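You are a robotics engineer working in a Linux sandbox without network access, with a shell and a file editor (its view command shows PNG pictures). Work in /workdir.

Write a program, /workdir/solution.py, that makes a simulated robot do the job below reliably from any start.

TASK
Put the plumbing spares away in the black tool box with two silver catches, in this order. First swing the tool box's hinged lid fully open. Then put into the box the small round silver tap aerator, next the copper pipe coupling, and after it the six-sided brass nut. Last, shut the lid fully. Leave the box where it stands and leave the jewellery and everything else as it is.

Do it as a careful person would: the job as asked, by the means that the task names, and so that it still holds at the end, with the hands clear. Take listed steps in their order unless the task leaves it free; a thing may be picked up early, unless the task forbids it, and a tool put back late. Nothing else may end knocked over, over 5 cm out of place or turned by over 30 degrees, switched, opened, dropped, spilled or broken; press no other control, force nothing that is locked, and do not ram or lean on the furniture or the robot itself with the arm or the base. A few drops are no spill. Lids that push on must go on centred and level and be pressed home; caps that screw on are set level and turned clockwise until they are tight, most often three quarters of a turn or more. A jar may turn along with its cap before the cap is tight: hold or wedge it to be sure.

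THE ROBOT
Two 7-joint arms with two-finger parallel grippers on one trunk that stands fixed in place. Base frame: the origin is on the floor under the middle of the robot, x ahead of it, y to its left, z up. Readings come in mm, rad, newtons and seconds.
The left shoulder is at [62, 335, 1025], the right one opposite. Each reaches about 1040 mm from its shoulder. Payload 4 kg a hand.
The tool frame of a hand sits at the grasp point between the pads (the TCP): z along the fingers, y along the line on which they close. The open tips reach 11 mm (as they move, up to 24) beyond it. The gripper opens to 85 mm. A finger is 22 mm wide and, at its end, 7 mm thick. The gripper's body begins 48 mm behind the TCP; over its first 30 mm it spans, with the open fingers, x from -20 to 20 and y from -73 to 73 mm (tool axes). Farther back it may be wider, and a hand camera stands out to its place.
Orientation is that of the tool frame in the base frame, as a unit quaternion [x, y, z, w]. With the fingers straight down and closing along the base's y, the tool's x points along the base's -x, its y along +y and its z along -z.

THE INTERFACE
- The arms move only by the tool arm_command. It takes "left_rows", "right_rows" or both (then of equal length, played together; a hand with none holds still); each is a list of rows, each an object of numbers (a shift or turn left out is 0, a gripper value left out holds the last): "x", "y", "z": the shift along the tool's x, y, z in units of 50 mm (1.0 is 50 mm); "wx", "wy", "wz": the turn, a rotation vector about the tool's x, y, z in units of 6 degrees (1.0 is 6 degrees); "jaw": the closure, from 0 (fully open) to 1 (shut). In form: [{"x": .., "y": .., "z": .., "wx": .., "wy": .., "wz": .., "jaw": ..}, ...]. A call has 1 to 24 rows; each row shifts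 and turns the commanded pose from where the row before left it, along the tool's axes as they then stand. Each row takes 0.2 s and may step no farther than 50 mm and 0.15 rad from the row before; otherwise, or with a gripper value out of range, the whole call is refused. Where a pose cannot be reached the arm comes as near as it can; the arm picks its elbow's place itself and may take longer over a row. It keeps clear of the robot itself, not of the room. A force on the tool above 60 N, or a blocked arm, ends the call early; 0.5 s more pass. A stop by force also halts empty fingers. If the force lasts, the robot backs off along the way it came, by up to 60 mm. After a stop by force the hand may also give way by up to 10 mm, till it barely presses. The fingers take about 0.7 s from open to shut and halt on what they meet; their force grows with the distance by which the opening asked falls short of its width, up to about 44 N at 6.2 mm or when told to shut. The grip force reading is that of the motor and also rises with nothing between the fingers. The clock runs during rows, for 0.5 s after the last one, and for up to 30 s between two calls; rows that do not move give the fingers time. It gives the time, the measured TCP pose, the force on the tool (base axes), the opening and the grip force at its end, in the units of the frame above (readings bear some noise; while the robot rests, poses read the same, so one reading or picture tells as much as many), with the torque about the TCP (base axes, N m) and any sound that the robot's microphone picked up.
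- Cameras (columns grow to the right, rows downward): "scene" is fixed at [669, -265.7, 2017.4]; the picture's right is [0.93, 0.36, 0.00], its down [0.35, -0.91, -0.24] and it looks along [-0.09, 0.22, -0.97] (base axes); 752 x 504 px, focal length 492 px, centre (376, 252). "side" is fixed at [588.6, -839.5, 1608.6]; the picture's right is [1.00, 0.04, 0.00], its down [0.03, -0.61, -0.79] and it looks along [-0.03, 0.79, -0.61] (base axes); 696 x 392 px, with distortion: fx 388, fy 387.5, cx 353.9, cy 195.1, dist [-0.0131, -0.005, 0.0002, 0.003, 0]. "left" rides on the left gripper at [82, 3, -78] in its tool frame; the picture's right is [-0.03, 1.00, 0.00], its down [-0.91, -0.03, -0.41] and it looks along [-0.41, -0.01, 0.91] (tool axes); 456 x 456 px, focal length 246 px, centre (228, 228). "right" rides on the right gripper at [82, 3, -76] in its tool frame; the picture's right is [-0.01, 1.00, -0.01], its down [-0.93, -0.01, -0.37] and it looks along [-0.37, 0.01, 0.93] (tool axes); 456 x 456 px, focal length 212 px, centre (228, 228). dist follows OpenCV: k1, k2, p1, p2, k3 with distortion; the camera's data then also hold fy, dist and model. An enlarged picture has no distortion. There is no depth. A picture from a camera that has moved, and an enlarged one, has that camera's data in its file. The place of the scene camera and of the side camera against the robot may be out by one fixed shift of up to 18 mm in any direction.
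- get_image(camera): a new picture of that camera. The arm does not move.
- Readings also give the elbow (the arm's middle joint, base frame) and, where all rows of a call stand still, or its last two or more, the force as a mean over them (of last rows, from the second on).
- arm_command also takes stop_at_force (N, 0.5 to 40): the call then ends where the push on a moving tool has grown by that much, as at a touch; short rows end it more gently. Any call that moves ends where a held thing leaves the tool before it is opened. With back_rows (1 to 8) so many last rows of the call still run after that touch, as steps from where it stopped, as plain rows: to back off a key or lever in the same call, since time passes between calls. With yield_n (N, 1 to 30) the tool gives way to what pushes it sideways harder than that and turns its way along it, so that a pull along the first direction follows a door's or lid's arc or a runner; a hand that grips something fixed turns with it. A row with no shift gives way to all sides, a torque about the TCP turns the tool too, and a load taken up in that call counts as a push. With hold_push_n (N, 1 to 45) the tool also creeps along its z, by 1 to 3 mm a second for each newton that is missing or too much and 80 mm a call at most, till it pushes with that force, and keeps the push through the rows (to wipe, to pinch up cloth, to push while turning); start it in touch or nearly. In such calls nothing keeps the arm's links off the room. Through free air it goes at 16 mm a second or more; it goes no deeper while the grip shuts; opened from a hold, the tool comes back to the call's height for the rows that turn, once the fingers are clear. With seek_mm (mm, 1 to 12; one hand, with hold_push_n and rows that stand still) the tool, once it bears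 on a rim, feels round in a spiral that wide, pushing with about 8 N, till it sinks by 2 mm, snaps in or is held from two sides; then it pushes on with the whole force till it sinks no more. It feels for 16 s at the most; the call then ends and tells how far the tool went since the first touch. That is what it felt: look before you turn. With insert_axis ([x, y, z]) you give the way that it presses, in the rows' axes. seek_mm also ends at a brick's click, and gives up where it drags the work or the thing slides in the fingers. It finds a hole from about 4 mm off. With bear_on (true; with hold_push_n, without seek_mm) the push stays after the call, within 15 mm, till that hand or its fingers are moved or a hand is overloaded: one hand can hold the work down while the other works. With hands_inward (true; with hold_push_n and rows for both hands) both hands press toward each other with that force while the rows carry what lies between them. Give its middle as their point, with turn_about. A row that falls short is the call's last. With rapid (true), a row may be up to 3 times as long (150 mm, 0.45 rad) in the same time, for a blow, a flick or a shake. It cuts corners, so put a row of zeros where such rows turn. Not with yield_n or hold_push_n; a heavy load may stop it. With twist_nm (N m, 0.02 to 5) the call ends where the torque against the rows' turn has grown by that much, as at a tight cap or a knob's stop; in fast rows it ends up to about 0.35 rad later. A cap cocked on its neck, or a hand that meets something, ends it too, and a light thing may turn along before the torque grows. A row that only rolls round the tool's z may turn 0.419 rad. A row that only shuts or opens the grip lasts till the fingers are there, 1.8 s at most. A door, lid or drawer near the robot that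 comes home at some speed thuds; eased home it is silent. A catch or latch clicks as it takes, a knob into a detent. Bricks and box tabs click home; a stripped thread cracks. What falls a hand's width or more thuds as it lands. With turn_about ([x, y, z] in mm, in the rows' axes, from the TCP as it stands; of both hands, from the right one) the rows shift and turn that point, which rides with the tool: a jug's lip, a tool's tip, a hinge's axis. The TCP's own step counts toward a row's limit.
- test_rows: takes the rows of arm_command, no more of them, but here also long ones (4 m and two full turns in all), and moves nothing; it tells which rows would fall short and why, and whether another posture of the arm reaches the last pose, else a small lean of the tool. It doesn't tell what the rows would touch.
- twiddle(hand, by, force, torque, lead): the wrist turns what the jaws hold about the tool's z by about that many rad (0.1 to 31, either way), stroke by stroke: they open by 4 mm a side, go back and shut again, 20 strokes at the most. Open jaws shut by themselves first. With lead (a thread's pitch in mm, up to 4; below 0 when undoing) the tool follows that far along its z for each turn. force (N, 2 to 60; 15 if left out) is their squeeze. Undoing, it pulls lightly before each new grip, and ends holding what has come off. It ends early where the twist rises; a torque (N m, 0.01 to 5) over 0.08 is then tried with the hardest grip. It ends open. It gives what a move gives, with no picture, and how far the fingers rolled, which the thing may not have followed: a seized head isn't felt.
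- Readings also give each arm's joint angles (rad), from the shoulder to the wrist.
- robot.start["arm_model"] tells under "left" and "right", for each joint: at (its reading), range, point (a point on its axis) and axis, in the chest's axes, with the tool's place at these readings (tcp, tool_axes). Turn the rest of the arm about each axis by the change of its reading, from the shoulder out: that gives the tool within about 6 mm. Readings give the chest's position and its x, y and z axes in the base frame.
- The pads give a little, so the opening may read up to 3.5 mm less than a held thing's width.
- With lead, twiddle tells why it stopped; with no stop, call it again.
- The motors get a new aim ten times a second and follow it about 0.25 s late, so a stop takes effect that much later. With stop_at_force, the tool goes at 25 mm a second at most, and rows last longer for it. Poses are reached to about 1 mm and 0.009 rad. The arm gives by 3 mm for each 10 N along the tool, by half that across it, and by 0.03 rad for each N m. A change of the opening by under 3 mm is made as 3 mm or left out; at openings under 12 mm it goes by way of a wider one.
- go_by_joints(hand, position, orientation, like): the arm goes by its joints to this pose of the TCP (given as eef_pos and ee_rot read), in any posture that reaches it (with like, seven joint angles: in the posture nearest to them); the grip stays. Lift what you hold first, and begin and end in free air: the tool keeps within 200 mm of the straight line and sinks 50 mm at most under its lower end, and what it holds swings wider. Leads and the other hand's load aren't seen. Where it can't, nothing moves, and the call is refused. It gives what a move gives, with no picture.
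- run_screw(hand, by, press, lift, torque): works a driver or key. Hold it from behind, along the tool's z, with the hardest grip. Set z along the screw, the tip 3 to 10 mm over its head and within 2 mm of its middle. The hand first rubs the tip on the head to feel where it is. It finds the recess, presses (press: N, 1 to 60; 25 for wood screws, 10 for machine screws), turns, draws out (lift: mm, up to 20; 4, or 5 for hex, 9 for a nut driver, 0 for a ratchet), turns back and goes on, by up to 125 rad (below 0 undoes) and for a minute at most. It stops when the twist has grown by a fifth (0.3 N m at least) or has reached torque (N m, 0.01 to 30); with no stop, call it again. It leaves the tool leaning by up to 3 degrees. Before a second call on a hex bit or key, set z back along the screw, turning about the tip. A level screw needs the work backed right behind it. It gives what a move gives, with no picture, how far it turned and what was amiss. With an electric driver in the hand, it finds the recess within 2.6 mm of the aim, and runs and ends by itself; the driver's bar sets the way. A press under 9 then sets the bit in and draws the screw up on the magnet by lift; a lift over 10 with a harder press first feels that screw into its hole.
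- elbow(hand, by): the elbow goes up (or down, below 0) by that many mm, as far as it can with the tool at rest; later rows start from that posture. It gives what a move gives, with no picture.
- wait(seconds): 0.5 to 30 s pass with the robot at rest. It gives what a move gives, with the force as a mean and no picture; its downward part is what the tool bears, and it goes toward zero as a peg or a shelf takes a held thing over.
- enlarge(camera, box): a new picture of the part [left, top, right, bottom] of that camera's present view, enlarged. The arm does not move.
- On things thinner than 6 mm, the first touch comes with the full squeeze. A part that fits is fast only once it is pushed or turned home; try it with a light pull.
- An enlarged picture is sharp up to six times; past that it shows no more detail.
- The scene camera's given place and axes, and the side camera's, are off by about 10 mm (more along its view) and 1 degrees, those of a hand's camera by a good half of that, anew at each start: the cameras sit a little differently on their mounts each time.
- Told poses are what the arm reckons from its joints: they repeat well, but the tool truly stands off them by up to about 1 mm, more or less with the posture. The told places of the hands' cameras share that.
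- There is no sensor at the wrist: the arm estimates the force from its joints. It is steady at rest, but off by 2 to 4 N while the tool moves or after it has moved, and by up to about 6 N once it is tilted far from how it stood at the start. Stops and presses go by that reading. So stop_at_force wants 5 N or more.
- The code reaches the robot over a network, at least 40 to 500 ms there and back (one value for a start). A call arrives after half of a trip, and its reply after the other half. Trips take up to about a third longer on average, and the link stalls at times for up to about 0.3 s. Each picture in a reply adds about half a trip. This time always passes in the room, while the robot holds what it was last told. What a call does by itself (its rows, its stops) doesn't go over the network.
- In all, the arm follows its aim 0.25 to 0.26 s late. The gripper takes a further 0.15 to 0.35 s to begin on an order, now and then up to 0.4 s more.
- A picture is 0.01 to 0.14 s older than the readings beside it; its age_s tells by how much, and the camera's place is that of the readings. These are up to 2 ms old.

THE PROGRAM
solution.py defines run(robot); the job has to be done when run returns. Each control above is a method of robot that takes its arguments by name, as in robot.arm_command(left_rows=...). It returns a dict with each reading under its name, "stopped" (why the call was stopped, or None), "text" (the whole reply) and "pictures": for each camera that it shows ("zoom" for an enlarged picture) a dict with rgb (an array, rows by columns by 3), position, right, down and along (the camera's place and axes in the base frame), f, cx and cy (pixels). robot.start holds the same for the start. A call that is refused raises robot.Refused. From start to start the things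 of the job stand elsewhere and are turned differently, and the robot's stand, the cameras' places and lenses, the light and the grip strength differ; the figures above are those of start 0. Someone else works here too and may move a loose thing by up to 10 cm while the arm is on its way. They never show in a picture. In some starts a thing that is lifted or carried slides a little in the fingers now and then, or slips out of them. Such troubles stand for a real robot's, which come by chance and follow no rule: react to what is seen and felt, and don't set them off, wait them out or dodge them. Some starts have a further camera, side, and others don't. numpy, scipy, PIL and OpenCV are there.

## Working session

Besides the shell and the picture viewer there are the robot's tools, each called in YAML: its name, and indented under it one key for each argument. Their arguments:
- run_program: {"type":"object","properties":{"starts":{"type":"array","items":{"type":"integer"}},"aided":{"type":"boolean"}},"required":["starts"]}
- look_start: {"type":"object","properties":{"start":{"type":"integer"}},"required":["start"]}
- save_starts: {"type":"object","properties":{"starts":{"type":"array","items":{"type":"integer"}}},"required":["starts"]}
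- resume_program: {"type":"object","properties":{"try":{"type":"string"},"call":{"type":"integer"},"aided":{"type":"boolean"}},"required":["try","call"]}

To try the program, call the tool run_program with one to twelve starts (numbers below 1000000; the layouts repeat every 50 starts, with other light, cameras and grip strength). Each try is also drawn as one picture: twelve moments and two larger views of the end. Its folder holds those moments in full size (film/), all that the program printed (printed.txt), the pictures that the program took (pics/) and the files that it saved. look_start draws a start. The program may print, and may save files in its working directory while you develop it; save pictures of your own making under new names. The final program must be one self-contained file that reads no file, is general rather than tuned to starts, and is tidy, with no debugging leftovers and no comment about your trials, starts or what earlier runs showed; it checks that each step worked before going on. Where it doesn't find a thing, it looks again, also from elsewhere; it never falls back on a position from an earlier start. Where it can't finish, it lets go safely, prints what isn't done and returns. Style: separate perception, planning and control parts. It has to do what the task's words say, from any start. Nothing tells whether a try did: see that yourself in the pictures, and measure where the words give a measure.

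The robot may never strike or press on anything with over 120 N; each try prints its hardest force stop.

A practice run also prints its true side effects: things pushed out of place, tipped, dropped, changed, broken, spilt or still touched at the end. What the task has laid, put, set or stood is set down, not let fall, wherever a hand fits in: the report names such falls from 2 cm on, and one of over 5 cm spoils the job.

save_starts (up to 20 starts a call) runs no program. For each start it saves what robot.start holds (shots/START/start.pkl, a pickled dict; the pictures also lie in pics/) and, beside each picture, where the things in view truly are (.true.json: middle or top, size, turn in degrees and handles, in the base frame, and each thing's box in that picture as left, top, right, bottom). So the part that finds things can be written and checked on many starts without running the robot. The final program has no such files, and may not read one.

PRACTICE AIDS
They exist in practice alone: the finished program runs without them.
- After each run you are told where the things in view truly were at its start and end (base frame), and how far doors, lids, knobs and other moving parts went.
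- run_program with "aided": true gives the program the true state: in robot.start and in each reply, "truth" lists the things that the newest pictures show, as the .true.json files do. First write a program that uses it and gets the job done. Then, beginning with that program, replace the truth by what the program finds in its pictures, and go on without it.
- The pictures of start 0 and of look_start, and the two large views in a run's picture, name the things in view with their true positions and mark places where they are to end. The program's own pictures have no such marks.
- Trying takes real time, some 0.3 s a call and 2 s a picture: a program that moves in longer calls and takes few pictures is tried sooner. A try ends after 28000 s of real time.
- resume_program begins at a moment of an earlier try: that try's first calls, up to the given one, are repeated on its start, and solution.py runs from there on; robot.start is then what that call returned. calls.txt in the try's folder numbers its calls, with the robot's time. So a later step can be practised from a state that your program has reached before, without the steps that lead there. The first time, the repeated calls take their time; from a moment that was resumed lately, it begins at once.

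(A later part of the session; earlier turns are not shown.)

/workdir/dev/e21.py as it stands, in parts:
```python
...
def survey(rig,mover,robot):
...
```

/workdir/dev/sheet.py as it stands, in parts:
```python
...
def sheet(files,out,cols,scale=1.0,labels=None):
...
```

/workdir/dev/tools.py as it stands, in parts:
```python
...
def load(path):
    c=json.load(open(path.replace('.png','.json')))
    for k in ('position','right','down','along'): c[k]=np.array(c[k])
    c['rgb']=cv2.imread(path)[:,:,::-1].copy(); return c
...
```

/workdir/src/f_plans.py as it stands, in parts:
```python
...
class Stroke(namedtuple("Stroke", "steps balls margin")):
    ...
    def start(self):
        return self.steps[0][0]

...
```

```bash
cd /workdir && cat src/h_job.py dev/e21.py dev/xbase.py dev/mk.sh
```

```text
# ----------------------------------------------------------------------------
# Control: the job
# ----------------------------------------------------------------------------


class Mover:
    """Takes the arms through free air."""

    def __init__(self, rig):
        self.rig = rig

    def room(self, hand, blocks):
        other = self.rig.other(hand)
        return Room(blocks, other.chain.balls(other.q, hand_balls(other.opening)))

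    def travel(self, hand, goal, blocks, accept=lambda q: True):
        for _ in range(3):
            path = Router(hand.chain, hand_balls(hand.opening), self.room(hand, blocks)).route(hand.q, hand.aim, goal, accept)
            if path is None:
                return False
            if self.rig.play({hand: path}, settle=1):
                return True
        return False

    def begin(self, hand, choices, blocks, tries=4):
        """Goes to the start of the first stroke that can be reached and returns what came with it."""
        for stroke, detail in itertools.islice(choices, tries):
            if self.travel(hand, stroke.start, blocks, lambda q: stroke.works_from(hand.chain, q)):
                return detail
        return None

    def rest(self, hand, blocks):
        if norm(hand.aim.p - rest_pose(hand.side).p) > 20:
            self.travel(hand, rest_pose(hand.side), blocks)


class LidWork:
    """Frees the lid from its catch, swings it and presses it home."""

    def __init__(self, rig, mover, scene):
        self.rig, self.mover, self.scene = rig, mover, scene
        self.hands = list(rig.hands.values())

    def unlatch(self):
        """Squeezes the box from two sides with the finger tips' edges in the seam and twists them like blades."""
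        box, blocks = self.scene.box, self.scene.blocks()
        room = Room(blocks)
        for station in seam_stations(box):
            best = [next(wedge_strokes(h.chain, room, *station[h.side]), None) for h in self.hands]
            if not all(best) or not any(rolls for _, (_, rolls) in best):
                continue
            self.rig.set_opening(0, *self.hands)
            chosen = {h: self.mover.begin(h, wedge_strokes(h.chain, room, *station[h.side]), blocks) for h in self.hands}
            if not all(chosen.values()):
                continue
            tips = {h: chosen[h][0] for h in self.hands}
            spots = {h: station[h.side][0] for h in self.hands}
            trace(self, 'wedge', box.pose.local(spots[self.hands[0]]), [(c[0].R[:, 2].round(2).tolist(), c[1]) for c in chosen.values()])
            freed = self._pry(tips, spots, {h: chosen[h][1] for h in self.hands})
            self._let_go({h: tips[h].at(spots[h], 25, 8) for h in self.hands})
            return freed
        raise Trouble("the hands cannot get at the lid's seam")

    def _pry(self, tips, spots, rolls):
        def go(off, up=0.0, beat=0, mm=3.0):
            goals = {}
            for h, tip in tips.items():
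                roll = BLADE_ROLL * rolls[h][beat // 2 % len(rolls[h])] if rolls[h] and beat % 2 else 0.0
                goal = tip.at(spots[h], off, up + lift[h], roll)
                goals[h] = goal.turned(sag[h], goal.world(tip.point))
            done = self.rig.move_together(goals, mm=mm, angle=0.05, settle=3)
            trace(self, 'pry', off, up, beat, tips, zero)
            return done

        def touch(h):
            return h.pose.world(tips[h].point)

        def span():
            return sum(touch(h) @ tips[h].normal for h in tips)

        lift, sag = {h: 0.0 for h in tips}, {h: np.zeros(3) for h in tips}
        zero = None
        go(7, 14, mm=10)
        zero = {h: h.force for h in tips}
        go(-8, 14)
        go(-8, -12)
        shut = span()
        lift = {h: (touch(h) - spots[h]) @ UP for h in tips}
        depth = 17.0
        go(-depth)
        push = np.mean([(h.force - zero[h]) @ tips[h].normal for h in tips])
        depth = float(np.clip(depth * PRY_FORCE / max(push, 1.0), depth, 28))
        for h in tips:
            lift[h] += float(np.clip(0.5 * ((h.force - zero[h]) @ UP + 1), -2, 3))
            sag[h] = turn_vector(tips[h].R @ h.pose.R.T) * depth / 17 * UP
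        for beat in range(7):
            done = go(-depth, beat=beat)
            if span() < shut - 5:
                return True
            if not done:
                break
        return False

    def _let_go(self, goals):
        for _ in range(3):
            if self.rig.move_together(goals, mm=5, angle=0.06, settle=1):
                break

    def swing(self, start, finish):
        box, room = self.scene.box, Room(self.scene.fixed)
        angles = np.linspace(start, finish, 8)
        ends = {h: np.sign(box.along @ LEFT) * (1 if h.side == "left" else -1) for h in self.hands}
        blocks = self.scene.blocks()
        for out in (165, 140, 115):
            if all(next(clamp_strokes(h.chain, room, box, ends[h], out, angles), None) for h in self.hands):
                self.rig.set_opening(0, *self.hands)
                tips = {h: self.mover.begin(h, clamp_strokes(h.chain, room, box, ends[h], out, angles), blocks) for h in self.hands}
                if all(tips.values()):
                    return self._swing_between_hands(tips, ends, out, angles)
        for hand in sorted(self.hands, key=lambda h: h.chain.shoulder @ box.front):
            if next(handle_strokes(hand.chain, room, box, angles), None):
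                self.mover.rest(self.rig.other(hand), blocks)
                self.rig.set_opening(HANDLE_OPENING, hand)
                grip = self.mover.begin(hand, handle_strokes(hand.chain, room, box, angles), blocks)
                if grip:
                    return self._swing_by_handle(hand, grip, angles)
        raise Trouble("the hands cannot follow the lid")

    def _swing_between_hands(self, tips, ends, out, angles):
        box = self.scene.box

        def poses(angle, off):
            return {h: tips[h].at(lid_spot(box, ends[h], out, angle), off) for h in self.hands}

        opening = angles[-1] > angles[0]
        first = angles[0] + (rad(2.5) if opening else 0.0)
        last = angles[-1] + (rad(1.5) if opening else -rad(1.0))
        self.rig.move_together(poses(angles[0] - rad(1.5) * opening, 6))
        self.rig.move_together(poses(first, -CLAMP_DEPTH), mm=3, settle=2)
        trace(self, 'clamped', [(t.R[:, 2].round(2)) for t in tips.values()], out)
        arc = [poses(angle, -CLAMP_DEPTH) for angle in eased(first, last)]
        done = self.rig.play({h: [p[h] for p in arc] for h in self.hands}, settle=2)
        trace(self, 'swung')
        self._let_go({h: tips[h].at(h.pose.world(tips[h].point), 30) for h in self.hands})
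        trace(self, 'free')
        return done

    def _swing_by_handle(self, hand, grip, angles):
        box = self.scene.box
        opening = angles[-1] > angles[0]
        last = angles[-1] + (0.0 if opening else -rad(3.0))
        self.rig.move(hand, box.lid(angles[0]).then(grip), mm=8, settle=1)
        self.rig.set_opening(0, hand)
        trace(self, 'gripped', hand.side, hand.opening, grip.R[:, 2].round(2))
        done = self.rig.play({hand: [box.lid(angle).then(grip) for angle in eased(angles[0], last)]}, settle=2)
        trace(self, 'swung', hand.opening, hand.force)
        self.rig.set_opening(HANDLE_OPENING, hand)
        self._let_go({hand: hand.aim.shifted(hand.aim.R @ grip.R.T @ UP * 45)})
        trace(self, 'free')
        return done


PRY_FORCE = 27.0
CLAMP_DEPTH = 15.0


def eased(first, last):
    """Angles from first to last that begin and end slowly."""
    n = max(4, math.ceil(abs(last - first) / rad(2.4)))
    return first + (last - first) * (1 - np.cos(np.pi * np.arange(1, n + 1) / n)) / 2


LOG=[]
def trace(w,tag,*a):
    t=lid_truth(w.rig.robot.get_image(camera='scene')) if tag!='pry' else None
    if tag=='pry':
        off,up,roll,tips,zero=a
        if zero is None or up>0: return
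        B=w.scene.box.pose
        s='%.0f %.0f %.1f '%(off,up,roll)+' '.join('[%.1f h%.1f P%.0f z%.0f]'%((h.pose.world(tp.point)-B.p)@tp.normal,B.local(h.pose.world(tp.point))[2],(h.force-zero[h])@tp.normal,(h.force-zero[h])[2]) for h,tp in tips.items())
        print(s,*notes(w.rig.text))
    else: print(tag,t and t['now'],t and w.scene.box.pose.local(t['pivot']).round(),*a,*notes(w.rig.text))
class Scene:
    def __init__(s,t):
        s.see(t); s.angle=0; O=Pose(np.zeros(3),EYE); z=s.box.worktop
        s.fixed=[block('top',O,(400,-2000,0),(1500,2000,z+30)),block('pole',O,(-40,-40,0),(40,40,2000))]
    def see(s,t):
        B=true_box(t); c=B.world([106.5,0,0]); s.box=ToolBox(c[0],c[1],math.atan2(B.R[1,0],B.R[0,0]),B.p[2]-124)
    def blocks(s): return s.fixed+s.box.blocks(s.angle)
VIEWS={'right':[((390,-150,1190),20,34,0),((560,-480,1140),55,38,0),((615,-290,1100),-25,62,-30),((590,-130,1235),2,61,0),((660,-10,1115),20,60,0),((567,116,1180),52,57,25)],
 'left':[((400,230,1190),-10,34,0),((520,600,1140),-50,40,0),((620,400,1115),20,64,30),((625,224,1235),-5,62,0),((660,50,1115),-20,60,0),((572,-96,1180),-50,56,-25)]}
def view_pose(p,yaw,dip,roll): return Pose(np.array(p,float),axes_zx(heading(rad(yaw),rad(dip)),UP)@turn([0,0,-rad(roll)]))
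def survey(rig,mover,robot):
    O=Pose(np.zeros(3),EYE); blocks=[block('top',O,(380,-2000,0),(1500,2000,1030)),block('pole',O,(-40,-40,0),(40,40,2000))]
    shots=[]
    for h in rig.hands.values(): mover.rest(h,blocks)
    for h in rig.hands.values():
        c=robot.start['pictures'][h.side]; T=Hand(h.side,robot.start).pose
        mount=T.inverse().then(Pose(np.array(c['position']),np.column_stack([c['right'],c['down'],c['along']])))
        mount=Pose(mount.p,axes_zx(mount.R[:,2],mount.R[:,0]))
        for place,*v in VIEWS[h.side]:
            if mover.travel(h,view_pose(place,*v),blocks):
                r=robot.get_image(camera=h.side); shots.append(dict(side=h.side,pic=r['pictures'].get(h.side),tool=tuple(h.pose),truth=r.get('truth'),q=h.q))
            else: print('no view',h.side,place)
        mover.rest(h,blocks)
    pickle.dump(shots,open('survey.pkl','wb'))
def run(robot):
    rig=Rig(robot); mover=Mover(rig); sc=Scene(lid_truth(robot.start))
    survey(rig,mover,robot)
    w=LidWork(rig,mover,sc)
    ok=w.unlatch(); print('UNLATCH',ok)
    if not ok and not hasattr(robot,'calls'): return
    sc.see(lid_truth(robot.get_image(camera='scene'))); sc.angle=ToolBox.AJAR
    w.swing(ToolBox.AJAR,ToolBox.OPEN); sc.angle=ToolBox.OPEN
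    for h in rig.hands.values(): mover.rest(h,sc.blocks())
    w.swing(ToolBox.OPEN,0); sc.angle=0
    for h in rig.hands.values(): mover.rest(h,sc.blocks())
import pickle
np.set_printoptions(precision=2,suppress=True,linewidth=200)
def notes(t): return [l[:100] for l in t.split('\n') if l.split(':')[0].replace(' ','_').split('_')[0] not in ('time','left','right','chest','stops') or 'reach' in l]
def lid_truth(rep):
    for t in rep.get('truth',[]):
        if t['name']=='tool box lid': return t
def true_box(t):
    a=-unit(t['axis']); a[2]=0; a=unit(a)
    if t['now']<30:
        f=np.array(t['handles'][0])-t['pivot']; f[2]=0; a=cross(UP,unit(f))
    return Pose(np.array(t['pivot'],float),np.column_stack([cross(a,UP),a,UP]))
def simple_room(B):
    O=Pose(np.zeros(3),EYE); z=B.p[2]-124
    return [block('top',O,(380,-2000,0),(1500,2000,z+25)),block('pole',O,(-40,-40,0),(40,40,2000)),block('box',B,(4,-196,-124),(209,196,54)),block('handle',B,(95,-85,50),(118,85,74))]
def travel(rig,hand,goal,blocks,then=()):
    o=rig.other(hand); room=Room(blocks,o.chain.balls(o.q,hand_balls(o.opening)))
    path=Router(hand.chain,hand_balls(hand.opening),room).route(hand.q,hand.aim,goal,lambda q: not then or hand.chain.follow(sample([goal,*then]),q) is not None)
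    if path is None: raise Trouble('no route '+hand.side)
    if not rig.play({hand:path}): print('travel',notes(rig.text))
#!/bin/bash
cd /workdir; cat src/a_geometry.py src/b_things.py src/d_kin.py src/e_route.py src/f_plans.py src/g_rig.py src/h_job.py dev/xbase.py dev/$1.py > solution.py
```

```bash
cd /workdir && cat dev/dry.py dev/dryall.sh dev/lay.py dev/tools.py dev/sheet.py; cat runs/032_start6/printed.txt | head -40; cat runs/032_start10/printed.txt | head -60
```

```text
"""Kinematic stand-in for the robot: python dry.py START [solution file]"""
import sys,json,glob,pickle,runpy,numpy as np
from scipy.spatial.transform import Rotation as Rot
def truth(i):
    T={}
    for f in glob.glob(f'/workdir/shots/{i}/pics/*.true.json'):
        for t in json.load(open(f))['things']: T[t['name']]=t
    return T
class Fake:
    class Refused(Exception): pass
    def __init__(s,i,M):
        s.M=M; s.start=pickle.load(open(f'/workdir/shots/{i}/start.pkl','rb')); s.start['truth']=list(truth(i).values()); s.now=dict(s.start); s.now['text']=''
        s.h={k:M['Hand'](k,s.start) for k in ('left','right')}; s.calls=0; s.rows=0
    def arm_command(s,left_rows=None,right_rows=None,**kw):
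        s.calls+=1; s.now=dict(s.now); s.now['text']=''
        for k,rows in (('left',left_rows),('right',right_rows)):
            h=s.h[k]
            assert not rows or len(rows)<=24
            for r in rows or []:
                s.rows+=1
                d=np.array([r.get(c,0) for c in 'xyz'])*50; w=np.radians(6)*np.array([r.get('w'+c,0) for c in 'xyz']); m=3 if kw.get('rapid') else 1
                assert np.linalg.norm(d)<=50*m and np.linalg.norm(w)<=0.15*m,(d,w)
                h.aim=s.M['Pose'](h.aim.world(d),h.aim.R@Rot.from_rotvec(w).as_matrix())
                q=h.chain.solve(h.aim,h.q)
                if q is None or (q<h.chain.low).any() or (q>h.chain.high).any(): print('FAKE: out of reach',k,q); s.now['text']=k+' hand out of reach'; h.aim=h.chain.forward(h.q)[0]; break
                h.q=q
                if 'jaw' in r: s.now[k+'_gripper_width']=85*(1-r['jaw'])
            s.now[k+'_eef_pos']=list(h.aim.p); s.now[k+'_ee_rot']=list(Rot.from_matrix(h.aim.R).as_quat()); s.now[k+'_joint angles']=list(h.q)
        return s.now
    def get_image(s,camera): return s.now
    def enlarge(s,camera,box): return s.now
    def wait(s,seconds): return s.now
if __name__=='__main__':
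    M=runpy.run_path('/workdir/solution.py')
    for i in sys.argv[1:]: M['run'](Fake(int(i)%50,M))
#!/bin/bash
cd /tmp; f(){ echo "$1: $(python /workdir/dev/dry.py $1 2>&1 | grep -E "FAKE|no view|Trouble:|Error|$PAT" | sed 's/array//g; s/-0.0 \[[-0. ]*\]//; s/  */ /g' | cut -c1-120 | tr '\n' '|')"; }; export -f f; export PAT=$1; shift
OMP_NUM_THREADS=1 xargs -n1 -P2 bash -c 'f $0' <<< "$@"
import json,glob,numpy as np,pickle
from base import *
def truth(i):
    T={}
    for f in glob.glob(f'/workdir/shots/{i}/pics/*.true.json'):
        for t in json.load(open(f))['things']: T[t['name']]=t
    return T
def start(i): return pickle.load(open(f'/workdir/shots/{i}/start.pkl','rb'))
if __name__=='__main__':
    rows=[]
    for i in range(30):
        T=truth(i); piv,f,a=boxframe(T['tool box lid']); c=piv+f*106
        rows.append((round(np.degrees(np.arctan2(f[1],f[0]))+45)%360-45,i,np.round(c),[np.round(T[k]['centre'][:2]).astype(int).tolist() if k in T else None for k in ('scaled tap aerator','copper coupling','brass union nut')]))
    for r in sorted(rows,key=lambda r:r[0]): print(*r)
import json,cv2,numpy as np,pickle,glob
from sheet import sheet
def load(path):
    c=json.load(open(path.replace('.png','.json')))
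    for k in ('position','right','down','along'): c[k]=np.array(c[k])
    c['rgb']=cv2.imread(path)[:,:,::-1].copy(); return c
def proj(c,P):
    d=np.asarray(P,float)-c['position']; z=d@c['along']; x=d@c['right']/z; y=d@c['down']/z
    if 'dist' in c and c['dist'] is not None:
        k1,k2,p1,p2,k3=c['dist']; r=x*x+y*y; g=1+k1*r+k2*r*r+k3*r**3
        x,y=x*g+2*p1*x*y+p2*(r+2*x*x),y*g+p1*(r+2*y*y)+2*p2*x*y
    return np.stack([c['cx']+c['f']*x,c['cy']+c.get('fy',c['f'])*y],-1)
def rect(c,o,eu,ev,ur,vr,s=2.0,grid=20,gain=1.0,off=0.5):
    u=np.arange(ur[0],ur[1],1/s); v=np.arange(vr[0],vr[1],1/s)
    P=o+u[None,:,None]*eu+v[:,None,None]*ev
    uv=(proj(c,P)-off).astype(np.float32)
    im=cv2.remap(c['rgb'],uv[...,0],uv[...,1],cv2.INTER_CUBIC)[:,:,::-1]
    im=np.clip(im*float(gain),0,255).astype(np.uint8).copy()
    if grid:
        for a in range(int(np.ceil(ur[0]/grid))*grid,int(ur[1]),grid):
            for b in range(int(np.ceil(vr[0]/grid))*grid,int(vr[1]),grid):
                cv2.circle(im,(int((a-ur[0])*s),int((b-vr[0])*s)),2 if (a%100==0 and b%100==0) else 1,(0,0,255) if a==0 or b==0 else (0,255,0),-1)
    return im
import sys,cv2,numpy as np
def sheet(files,out,cols,scale=1.0,labels=None):
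    ims=[]
    for i,f in enumerate(files):
        im=cv2.imread(f) if isinstance(f,str) else f
        if im is None: im=np.zeros((100,100,3),np.uint8)
        im=cv2.resize(im,None,fx=scale,fy=scale,interpolation=cv2.INTER_AREA if scale<1 else cv2.INTER_CUBIC)
        im=im.copy()
        cv2.putText(im,str(labels[i] if labels else i),(4,16),0,0.55,(0,255,255),2)
        ims.append(im)
    h=max(i.shape[0] for i in ims);w=max(i.shape[1] for i in ims)
    rows=(len(ims)+cols-1)//cols
    S=np.zeros((rows*h,cols*w,3),np.uint8)
    for k,im in enumerate(ims):
        S[k//cols*h:k//cols*h+im.shape[0],k%cols*w:k%cols*w+im.shape[1]]=im
    cv2.imwrite(out,S)
no view left (572, -96, 1180)
no view right (660, -10, 1115)
no view right (567, 116, 1180)
Traceback (most recent call last):
  File "solution.py", line 796, in run
    ok=w.unlatch(); print('UNLATCH',ok)
  File "solution.py", line 628, in unlatch
    raise Trouble("the hands cannot get at the lid's seam")
<run_path>.Trouble: the hands cannot get at the lid's seam
wedge -0.0 [0. 0. 0.] [211.  65.  -1.] [([-0.0, -0.74, -0.67], (1, -1)), ([0.0, 0.74, -0.67], ())]
-8 -12 0.0 [209.9 h-0.4 P10 z19] [-2.6 h-2.0 P15 z11]
-17 0 0.0 [209.9 h-0.1 P24 z0] [-3.2 h-1.8 P28 z1]
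-18 0 0.0 [210.4 h-0.2 P24 z0] [-3.8 h-1.8 P28 z-1]
-18 0 1.0 [210.2 h1.2 P28 z2] [-3.9 h-1.8 P27 z-2]
-18 0 2.0 [210.1 h-0.2 P25 z3] [-3.3 h-1.6 P27 z-2]
-18 0 3.0 [210.3 h1.7 P23 z1] [-3.3 h-1.6 P27 z-2]
-18 0 4.0 [210.2 h-0.3 P26 z1] [-3.4 h-1.6 P27 z-2]
-18 0 5.0 [210.5 h1.3 P28 z2] [-3.4 h-1.6 P27 z-2]
-18 0 6.0 [210.1 h-0.2 P24 z1] [-3.3 h-1.6 P27 z-2]
UNLATCH False
gripped -0.0 [0. 0. 0.] left 22.1 [ 0.   -0.77 -0.64]
swung -0.0 [-14.  -2.   0.] 0.0 [ 0.6 -2.6  1.1] stopped in row 12 (left hand): the held thing left the tool; the commanded pose is now the measured 
free -0.0 [-14.  -2.   0.]
gripped -0.0 [-14.  -2.   0.] right 0.0 [ 0.   -0.77 -0.64]
swung -0.0 [-14.  -2.   0.] 0.0 [-2.69 -0.01  5.67]
free -0.0 [-26.  -2.   0.]
```

```bash
cd /workdir && python -c "
import pickle,numpy as np
np.set_printoptions(precision=2,suppress=True,linewidth=200)
for s in (6,10,1,19):
    S=pickle.load(open(f'runs/032_start{s}/survey.pkl','rb'))
    print(s,len(S))
    for x in S: print('  ',x['side'],x['tool'][0],x['q'])
"; ls runs/032_start6 runs/032_start6/film; cat runs/032_start6/calls.txt | cut -c1-200 | head -60
```

```text
6 9
   left [ 399.2  229.6 1190. ] [ 0.05 -0.55 -0.2   2.17 -0.04  0.53 -0.07]
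   left [ 520.1  599.8 1140.4] [ 1.6  -0.98  1.59  1.12  0.21  1.47  1.18]
   left [ 619.9  400.  1114.3] [ 2.51 -0.35  2.38  1.42  0.47  1.07 -1.06]
   left [ 625.   223.8 1234.3] [ 2.75 -0.41  2.13  1.02  0.54  1.42 -0.36]
   left [ 659.2   49.7 1114.9] [ 2.99 -0.73  1.86  1.17  0.99  1.25 -0.62]
   right [ 389.7 -149.3 1190.9] [ 0.11 -0.5  -0.31  2.14 -0.12  0.5  -0.04]
   right [ 559.9 -479.6 1140. ] [ 1.69 -0.88  1.66  1.33  0.06  1.25  1.19]
   right [ 614.8 -290.  1101. ] [ 2.84 -0.35  2.44  1.46  0.63  1.1  -1.49]
   right [ 589.3 -129.8 1235.5] [ 1.04  0.37  0.98  1.04 -0.23  1.37 -0.15]
10 12
   left [ 398.7  229.8 1190. ] [-0.01 -0.55 -0.21  2.17 -0.11  0.54 -0.  ]
   left [ 520.4  601.3 1140.1] [ 1.61 -0.96  1.65  1.11  0.16  1.48  1.22]
   left [ 619.1  400.6 1115. ] [ 2.53 -0.34  2.42  1.41  0.45  1.07 -1.05]
   left [ 624.3  224.2 1235.2] [ 2.76 -0.4   2.17  1.03  0.52  1.41 -0.35]
   left [ 659.2   50.3 1114.8] [ 1.    0.61  1.06  1.17 -0.69  1.14  0.32]
   left [ 570.6  -96.3 1180.3] [ 1.06  0.51  0.83  1.04 -0.68  1.21  0.98]
   right [ 389.1 -149.6 1190.4] [ 0.3  -0.47 -0.24  2.14  0.16  0.5  -0.32]
   right [ 560.2 -478.9 1140.1] [ 1.7  -1.01  1.45  1.33  0.29  1.28  1.  ]
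   right [ 614.6 -288.4 1101. ] [ 2.81 -0.36  2.4   1.46  0.64  1.11 -1.5 ]
   right [ 589.3 -128.9 1235.3] [ 1.05  0.37  0.99  1.05 -0.24  1.37 -0.15]
   right [ 659.5   -9.2 1115.9] [ 0.92  0.59  0.79  1.07 -0.47  1.1   0.12]
   right [ 566.5  116.7 1181.9] [ 0.91  0.51  0.5   0.95 -0.47  1.2   0.87]
1 12
   left [ 399.5  229.6 1189.5] [-0.43 -0.61 -0.34  2.17 -0.64  0.66  0.56]
   left [ 519.9  599.8 1139.6] [-0.84  0.59  0.27  1.1  -0.96  1.79  1.9 ]
   left [ 619.9  399.7 1114.5] [ 0.58  0.37  0.95  1.41 -0.3   1.05 -0.51]
   left [ 625.   223.2 1234.9] [ 0.62  0.33  0.68  1.01 -0.25  1.37  0.06]
   left [ 659.6   49.6 1113.8] [ 0.78  0.5   0.57  1.16 -0.32  1.02  0.11]
   left [ 572.4  -96.7 1179.1] [ 0.79  0.46  0.29  1.01 -0.34  1.13  0.81]
   right [ 389.7 -149.7 1189.9] [ 0.53 -0.45 -0.13  2.14  0.42  0.55 -0.58]
   right [ 560.1 -479.6 1140. ] [ 1.73 -1.12  1.27  1.33  0.49  1.33  0.85]
   right [ 614.5 -289.4 1100.1] [ 2.77 -0.38  2.32  1.46  0.69  1.13 -1.53]
   right [ 590.  -129.2 1235.3] [ 2.92 -0.46  1.92  1.05  0.81  1.52 -0.73]
   right [ 659.7   -9.9 1115.3] [ 0.93  0.6   0.82  1.07 -0.49  1.11  0.13]
   right [ 566.4  116.4 1181.4] [ 0.92  0.51  0.53  0.95 -0.5   1.21  0.88]
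19 12
   left [ 399.2  229.9 1190.2] [ 0.09 -0.54 -0.18  2.17  0.    0.53 -0.11]
   left [ 519.7  600.7 1140.8] [ 1.6  -1.01  1.54  1.12  0.26  1.48  1.15]
   left [ 619.5  400.4 1115.6] [ 2.51 -0.35  2.37  1.41  0.48  1.09 -1.07]
   left [ 624.8  224.8 1234.5] [ 2.74 -0.41  2.11  1.03  0.55  1.42 -0.38]
   left [ 659.7   50.  1115.1] [ 0.95  0.58  0.94  1.17 -0.59  1.1   0.27]
   left [ 571.8  -95.9 1181. ] [ 0.98  0.49  0.67  1.02 -0.57  1.19  0.93]
   right [ 388.9 -149.9 1189.9] [ 0.38 -0.47 -0.2   2.15  0.24  0.51 -0.4 ]
   right [ 560.4 -479.9 1140.4] [ 1.71 -1.04  1.39  1.33  0.35  1.29  0.95]
   right [ 614.  -289.4 1099.9] [ 2.8  -0.36  2.37  1.46  0.66  1.12 -1.51]
   right [ 589.2 -129.5 1235.8] [ 2.92 -0.47  1.9   1.04  0.82  1.53 -0.74]
   right [ 658.6   -9.5 1114.9] [ 0.93  0.59  0.81  1.08 -0.48  1.1   0.13]
   right [ 565.9  116.4 1180.7] [ 0.92  0.51  0.53  0.94 -0.49  1.22  0.88]
runs/032_start6:
calls.txt
film
film.png
pics
printed.txt
solution.py
survey.pkl

runs/032_start6/film:
00_0s.png
01_6s.png
02_13s.png
03_19s.png
04_29s.png
05_37s.png
06_44s.png
07_49s.png
08_56s.png
09_67s.png
10_76s.png
11_81s.png
1 5.5 s arm_command
2 7.8 s arm_command
3 13.4 s arm_command
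4 16.4 s arm_command
5 19.2 s arm_command
6 19.4 s get_image
7 23.5 s arm_command
8 23.8 s get_image
9 28.6 s arm_command
10 28.9 s get_image
11 31.6 s arm_command
12 31.8 s get_image
13 36.6 s arm_command
14 36.8 s get_image
15 40.1 s arm_command
16 40.4 s get_image
17 43.7 s arm_command
18 43.9 s get_image
19 48.5 s arm_command
20 48.8 s get_image
21 55.9 s arm_command
22 57.8 s arm_command
23 58.1 s get_image
24 66.9 s arm_command
25 69.5 s arm_command
26 75.8 s arm_command
27 77.6 s arm_command
28 79.0 s arm_command
29 80.6 s arm_command
```

```bash
cd /workdir && cat dev/elb.py | head -30; cat dev/e11.py; python -c "
import pickle,numpy as np
np.set_printoptions(precision=2,suppress=True,linewidth=200)
s=pickle.load(open('shots/0/start.pkl','rb'))
print(s['arm_model']['left'])
for i in range(30):
    s=pickle.load(open(f'shots/{i}/start.pkl','rb'))
    c=s['pictures']['scene']; d=s['pictures'].get('side')
    print(i,np.round(c['position']),np.array(c['along']),round(c['f']),c['rgb'].shape[:2],'D' if c.get('dist') is not None else '', '| side' ,(np.round(d['position']),round(d['f'])) if d else None, s['left_joint angles'][1], s['right_joint angles'][1])
"
```

```text
from lay import *
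log=pickle.load(open('../runs/023_start11/elbow.pkl','rb')); st=start(11)
K={s:Kin(st,s) for s in ('left','right')}
np.set_printoptions(precision=2,suppress=True,linewidth=200)
def swivel(k,q):
    t,R,P,A=k.fk(q); S,E,W=P[1],P[3],P[5]; u=unit(W-S); e=unit(E-S-u*((E-S)@u)); up=unit(UP-u*u[2]); return np.arctan2(e@np.cross(u,up),e@up)
for side,qa,rows,qb,txt in log:
    k=K[side]; qa=np.array(qa); qb=np.array(qb)
    p0,R0=k.fk(qa)[:2]; p1,R1=k.fk(qb)[:2]; rv=Rot.from_matrix(R0.T@R1).as_rotvec(); q=qa
    for s in np.linspace(.1,1,10):
        q=ik(k,p0+s*(p1-p0),R0@Rot.from_rotvec(rv*s).as_matrix(),q) if q is not None else None
    if q is None: print(side[0],qb,'none',round(swivel(k,qb),2)); continue
    print(side[0],len(rows),qb,'sw %.2f -> %.2f  pinv %.2f  diff %.3f'%(swivel(k,qa),swivel(k,qb),swivel(k,q),swivel(k,qb)-swivel(k,q)))
print(st['arm_model']['left'])
import io,contextlib
Q=lambda: contextlib.redirect_stdout(io.StringIO())
def notes(r): return [l[:70] for l in r['text'].split('\n') if l.split(':')[0].replace(' ','_').split('_')[0] not in ('time','left','right','chest','stopped') or 'reach' in l]
def run(robot):
    t=lid_truth(robot.start); piv,f,a=boxframe(t)
    if a[0]>0: a=-a
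    L=Arm(robot,'left'); R=Arm(robot,'right')
    def ang(tag,A):
        r=robot.get_image(camera='scene'); t=lid_truth(r); r=A.last; print(tag,t['now'],np.array(t['pivot'])-piv,t['handles'][0][2]-piv[2],'R',r['right_ft_force'],r['right_moment'],r['right_gripper_width'],r['right_finger_force'],'L',r['left_ft_force'],notes(A.last))
        return t
    DR=frame(-f,UP); DL=frame(f-0.3*UP,UP)
    def at(D,r,s,h,tip=24): return piv+f*r+a*s+UP*h-D[:,2]*tip,D
    def both(wl,wr):
        l=L.rows([wl],1e3,1,L.cmd)[0]; r=R.rows([wr],1e3,1,R.cmd)[0]; L.cmd=wl; R.cmd=wr
        L.last=R.last=robot.arm_command(left_rows=[{k:v/4 for k,v in l.items()}]*4,right_rows=[{k:v/4 for k,v in r.items()}]*4)
        print('   dL',np.round(L.pose()[0]-wl[0],1),'dR',np.round(R.pose()[0]-wr[0],1),np.round(Rot.from_matrix(wr[1].T@R.pose()[1]).as_rotvec(),3),R.last['stopped'])
    with Q():
        L.jaw(1)
    for A,w in ((L,at(DL,-60,60,150)),(R,at(DR,260,40,150))):
        q=best_ik(Kin(robot.start,A.side),*w,np.array(robot.start[A.side+'_joint angles']))
        with Q(): A.joints(*w,q)
    D=frame(-f-0.05*a,UP)
    with Q():
        L.go([at(DL,-20,95,-15)]); L.go([at(DL,0,95,-15)],mm=4)
        R.go([at(DR,240,56,-12),at(D,225,56,-12,11)]); R.go([at(D,212,56,-12,11)],mm=3)
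    for d in (8,16,24):
        both(at(DL,d,95,-15),at(D,211-d,56,-12,11)); ang(d,R)
    c=piv+f*209+a*102-12*UP; p0,R0=R.cmd; ax=np.cross(-a,UP)
    for th in (0.04,0.08,0.12,0.16,0.2,0.25,0.3):
        T=Rot.from_rotvec(ax*th).as_matrix()
        both(L.cmd,(c+T@(p0-c)-UP*th*20,T@R0)); t=ang(th,R)
    robot.get_image(camera='right')
{'at': [0.48154, 0.04189, 0.00419, 1.04615, 0.0, 2.05094, 2.66425], 'range': [[-3.05433, 3.05433], [-2.19911, 2.19911], [-3.05433, 3.05433], [0.03491, 2.53073], [-3.05433, 3.05433], [-2.04204, 2.04204], [-3.05433, 3.05433]], 'point': [[60.0, 330.0, -128.4], [62.5, 334.8, 0.0], [73.2, 336.3, 210.2], [78.1, 326.6, 420.4], [239.1, 236.1, 517.2], [322.4, 192.9, 566.3], [322.7, 192.5, 398.9]], 'axis': [[0.0, 0.0, -1.0], [0.4631, 0.8863, 0.0], [0.0371, -0.0194, 0.9991], [0.4594, 0.8882, 0.0002], [0.7867, -0.407, 0.4643], [0.4594, 0.8882, 0.0001], [0.0025, -0.0012, -1.0]], 'slides': [False, False, False, False, False, False, False], 'tcp': [323.1, 192.3, 256.8], 'tool_axes': [[-1.0, 0.0, -0.0025], [0.0, 1.0, -0.0012], [0.0025, -0.0012, -1.0]]}
0 [ 669. -266. 2017.] [-0.09  0.22 -0.97] 492 (504, 752)  | side (array([ 589., -840., 1609.]), 388) 0.042 0.197
1 [ 690. -282. 1960.] [-0.04  0.23 -0.97] 451 (504, 752)  | side (array([ 865., -766., 1593.]), 356) -0.367 -0.202
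2 [ 497. -127. 1919.] [ 0.2   0.22 -0.96] 692 (504, 752)  | side (array([ -32., -767., 1660.]), 531) 0.108 0.14
3 [ 554.  240. 1955.] [ 0.06 -0.27 -0.96] 692 (504, 752)  | side (array([ 953., 1039., 1779.]), 517) 0.035 0.239
4 [ 863.   54. 1953.] [-0.26 -0.11 -0.96] 504 (504, 752)  | side (array([ 306., -749., 1546.]), 415) 0.127 0.093
5 [ 419.  360. 1903.] [ 0.11 -0.38 -0.92] 692 (504, 752)  | side (array([ 289., -521., 1676.]), 424) 0.058 0.243
6 [ 710. -368. 1918.] [-0.18  0.28 -0.94] 449 (504, 752)  | side (array([ 268., -851., 1983.]), 552) 0.099 0.063
7 [ 401.  216. 2023.] [ 0.13  0.01 -0.99] 692 (504, 752)  | side (array([ 848.,  716., 1730.]), 367) -0.22 -0.698
8 [ 507.  -67. 1957.] [ 0.16  0.01 -0.99] 692 (504, 752)  | side (array([  47., -712., 1919.]), 547) 0.199 0.047
9 [ 553.  -29. 2001.] [ 0.03  0.13 -0.99] 522 (504, 752)  | side (array([1012.,  627., 1731.]), 382) -0.152 0.353
10 [ 472.  239. 1932.] [ 0.08 -0.21 -0.97] 691 (504, 752)  | side (array([1038.,  532., 1649.]), 385) 0.042 0.229
11 [ 644. -178. 1948.] [-0.2   0.19 -0.96] 692 (504, 752)  | side (array([1165., -848., 1683.]), 531) 0.183 0.178
12 [ 640.  -54. 1992.] [-0.08 -0.05 -1.  ] 476 (504, 752)  | side (array([ 500.,  959., 1854.]), 531) 0.168 0.154
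13 [ 719.  262. 1938.] [-0.21 -0.18 -0.96] 607 (504, 752)  | side (array([ 268.,  623., 1739.]), 542) 0.016 0.353
14 [ 577.   31. 1941.] [-0.05 -0.01 -1.  ] 692 (504, 752)  | side (array([ 849.,  532., 1754.]), 379) 0.073 0.148
15 [ 578.  209. 1966.] [-0.01 -0.19 -0.98] 662 (504, 752)  | side (array([ 991., -438., 1773.]), 395) 0.176 0.086
16 [ 610.  221. 1971.] [ 0.   -0.18 -0.98] 692 (504, 752)  | side (array([ 165.,  630., 1621.]), 536) 0.119 0.216
17 [ 482.  -68. 1934.] [ 0.16  0.07 -0.98] 684 (504, 752)  | side (array([ 333., -652., 1563.]), 402) 0.103 0.157
18 [ 503. -229. 1917.] [-0.01  0.19 -0.98] 692 (504, 752)  | side (array([ 128., -706., 1998.]), 531) 0.168 0.07
19 [ 627.  266. 1962.] [-0.1  -0.14 -0.99] 508 (504, 752)  | side (array([ 880.,  799., 1616.]), 360) -0.024 0.276
20 [ 748.  282. 1975.] [-0.16 -0.27 -0.95] 485 (504, 752)  | side (array([ 331.,  778., 2049.]), 536) -0.014 0.243
21 [ 754.  158. 1925.] [-0.2  -0.19 -0.96] 494 (504, 752)  | side (array([  95., -654., 2023.]), 526) 0.18 0.031
22 [ 596.  292. 1959.] [-0.07 -0.21 -0.98] 680 (504, 752)  | side (array([ 933.,  764., 1560.]), 358) -0.112 0.325
23 [ 676.  314. 1947.] [-0.14 -0.24 -0.96] 508 (504, 752)  | side (array([ 425.,  918., 2000.]), 536) 0.016 0.168
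24 [ 761. -161. 1962.] [-0.31  0.22 -0.92] 572 (504, 752)  | side (array([1012.,  571., 1764.]), 408) -0.237 -0.696
25 [ 688.   99. 2011.] [-0.11 -0.07 -0.99] 603 (504, 752)  | side (array([ 347., -536., 1743.]), 471) -0.007 0.253
26 [ 656. -126. 1972.] [-0.22  0.12 -0.97] 632 (504, 752)  | side (array([1014.,  364., 1773.]), 403) -0.003 0.159
27 [ 657. -280. 1947.] [-0.12  0.3  -0.95] 574 (504, 752)  | side (array([ 852., -968., 1810.]), 520) 0.058 0.248
28 [ 856.  -43. 1969.] [-0.38  0.11 -0.92] 662 (504, 752)  | side (array([1039., -794., 1897.]), 536) -0.056 0.435
29 [ 424. -232. 1904.] [ 0.14  0.25 -0.96] 510 (504, 752)  | side (array([ 173., -816., 1878.]), 547) 0.077 0.171
```

```bash
cd /workdir/dev && python -c "
from tools import *
sheet([f'../shots/{i}/pics/000_side.png' for i in range(12)],'../view/s.png',3,0.85)
S=pickle.load(open('../runs/032_start1/survey.pkl','rb'))
sheet([x['pic']['rgb'][:,:,::-1] for x in S],'../view/t.png',4,1.0)
"; ls ../shots/0/pics
```

```text
000_left.json
000_left.png
000_left.true.json
000_right.json
000_right.png
000_right.true.json
000_scene.json
000_scene.png
000_scene.true.json
000_side.json
000_side.png
000_side.true.json
```

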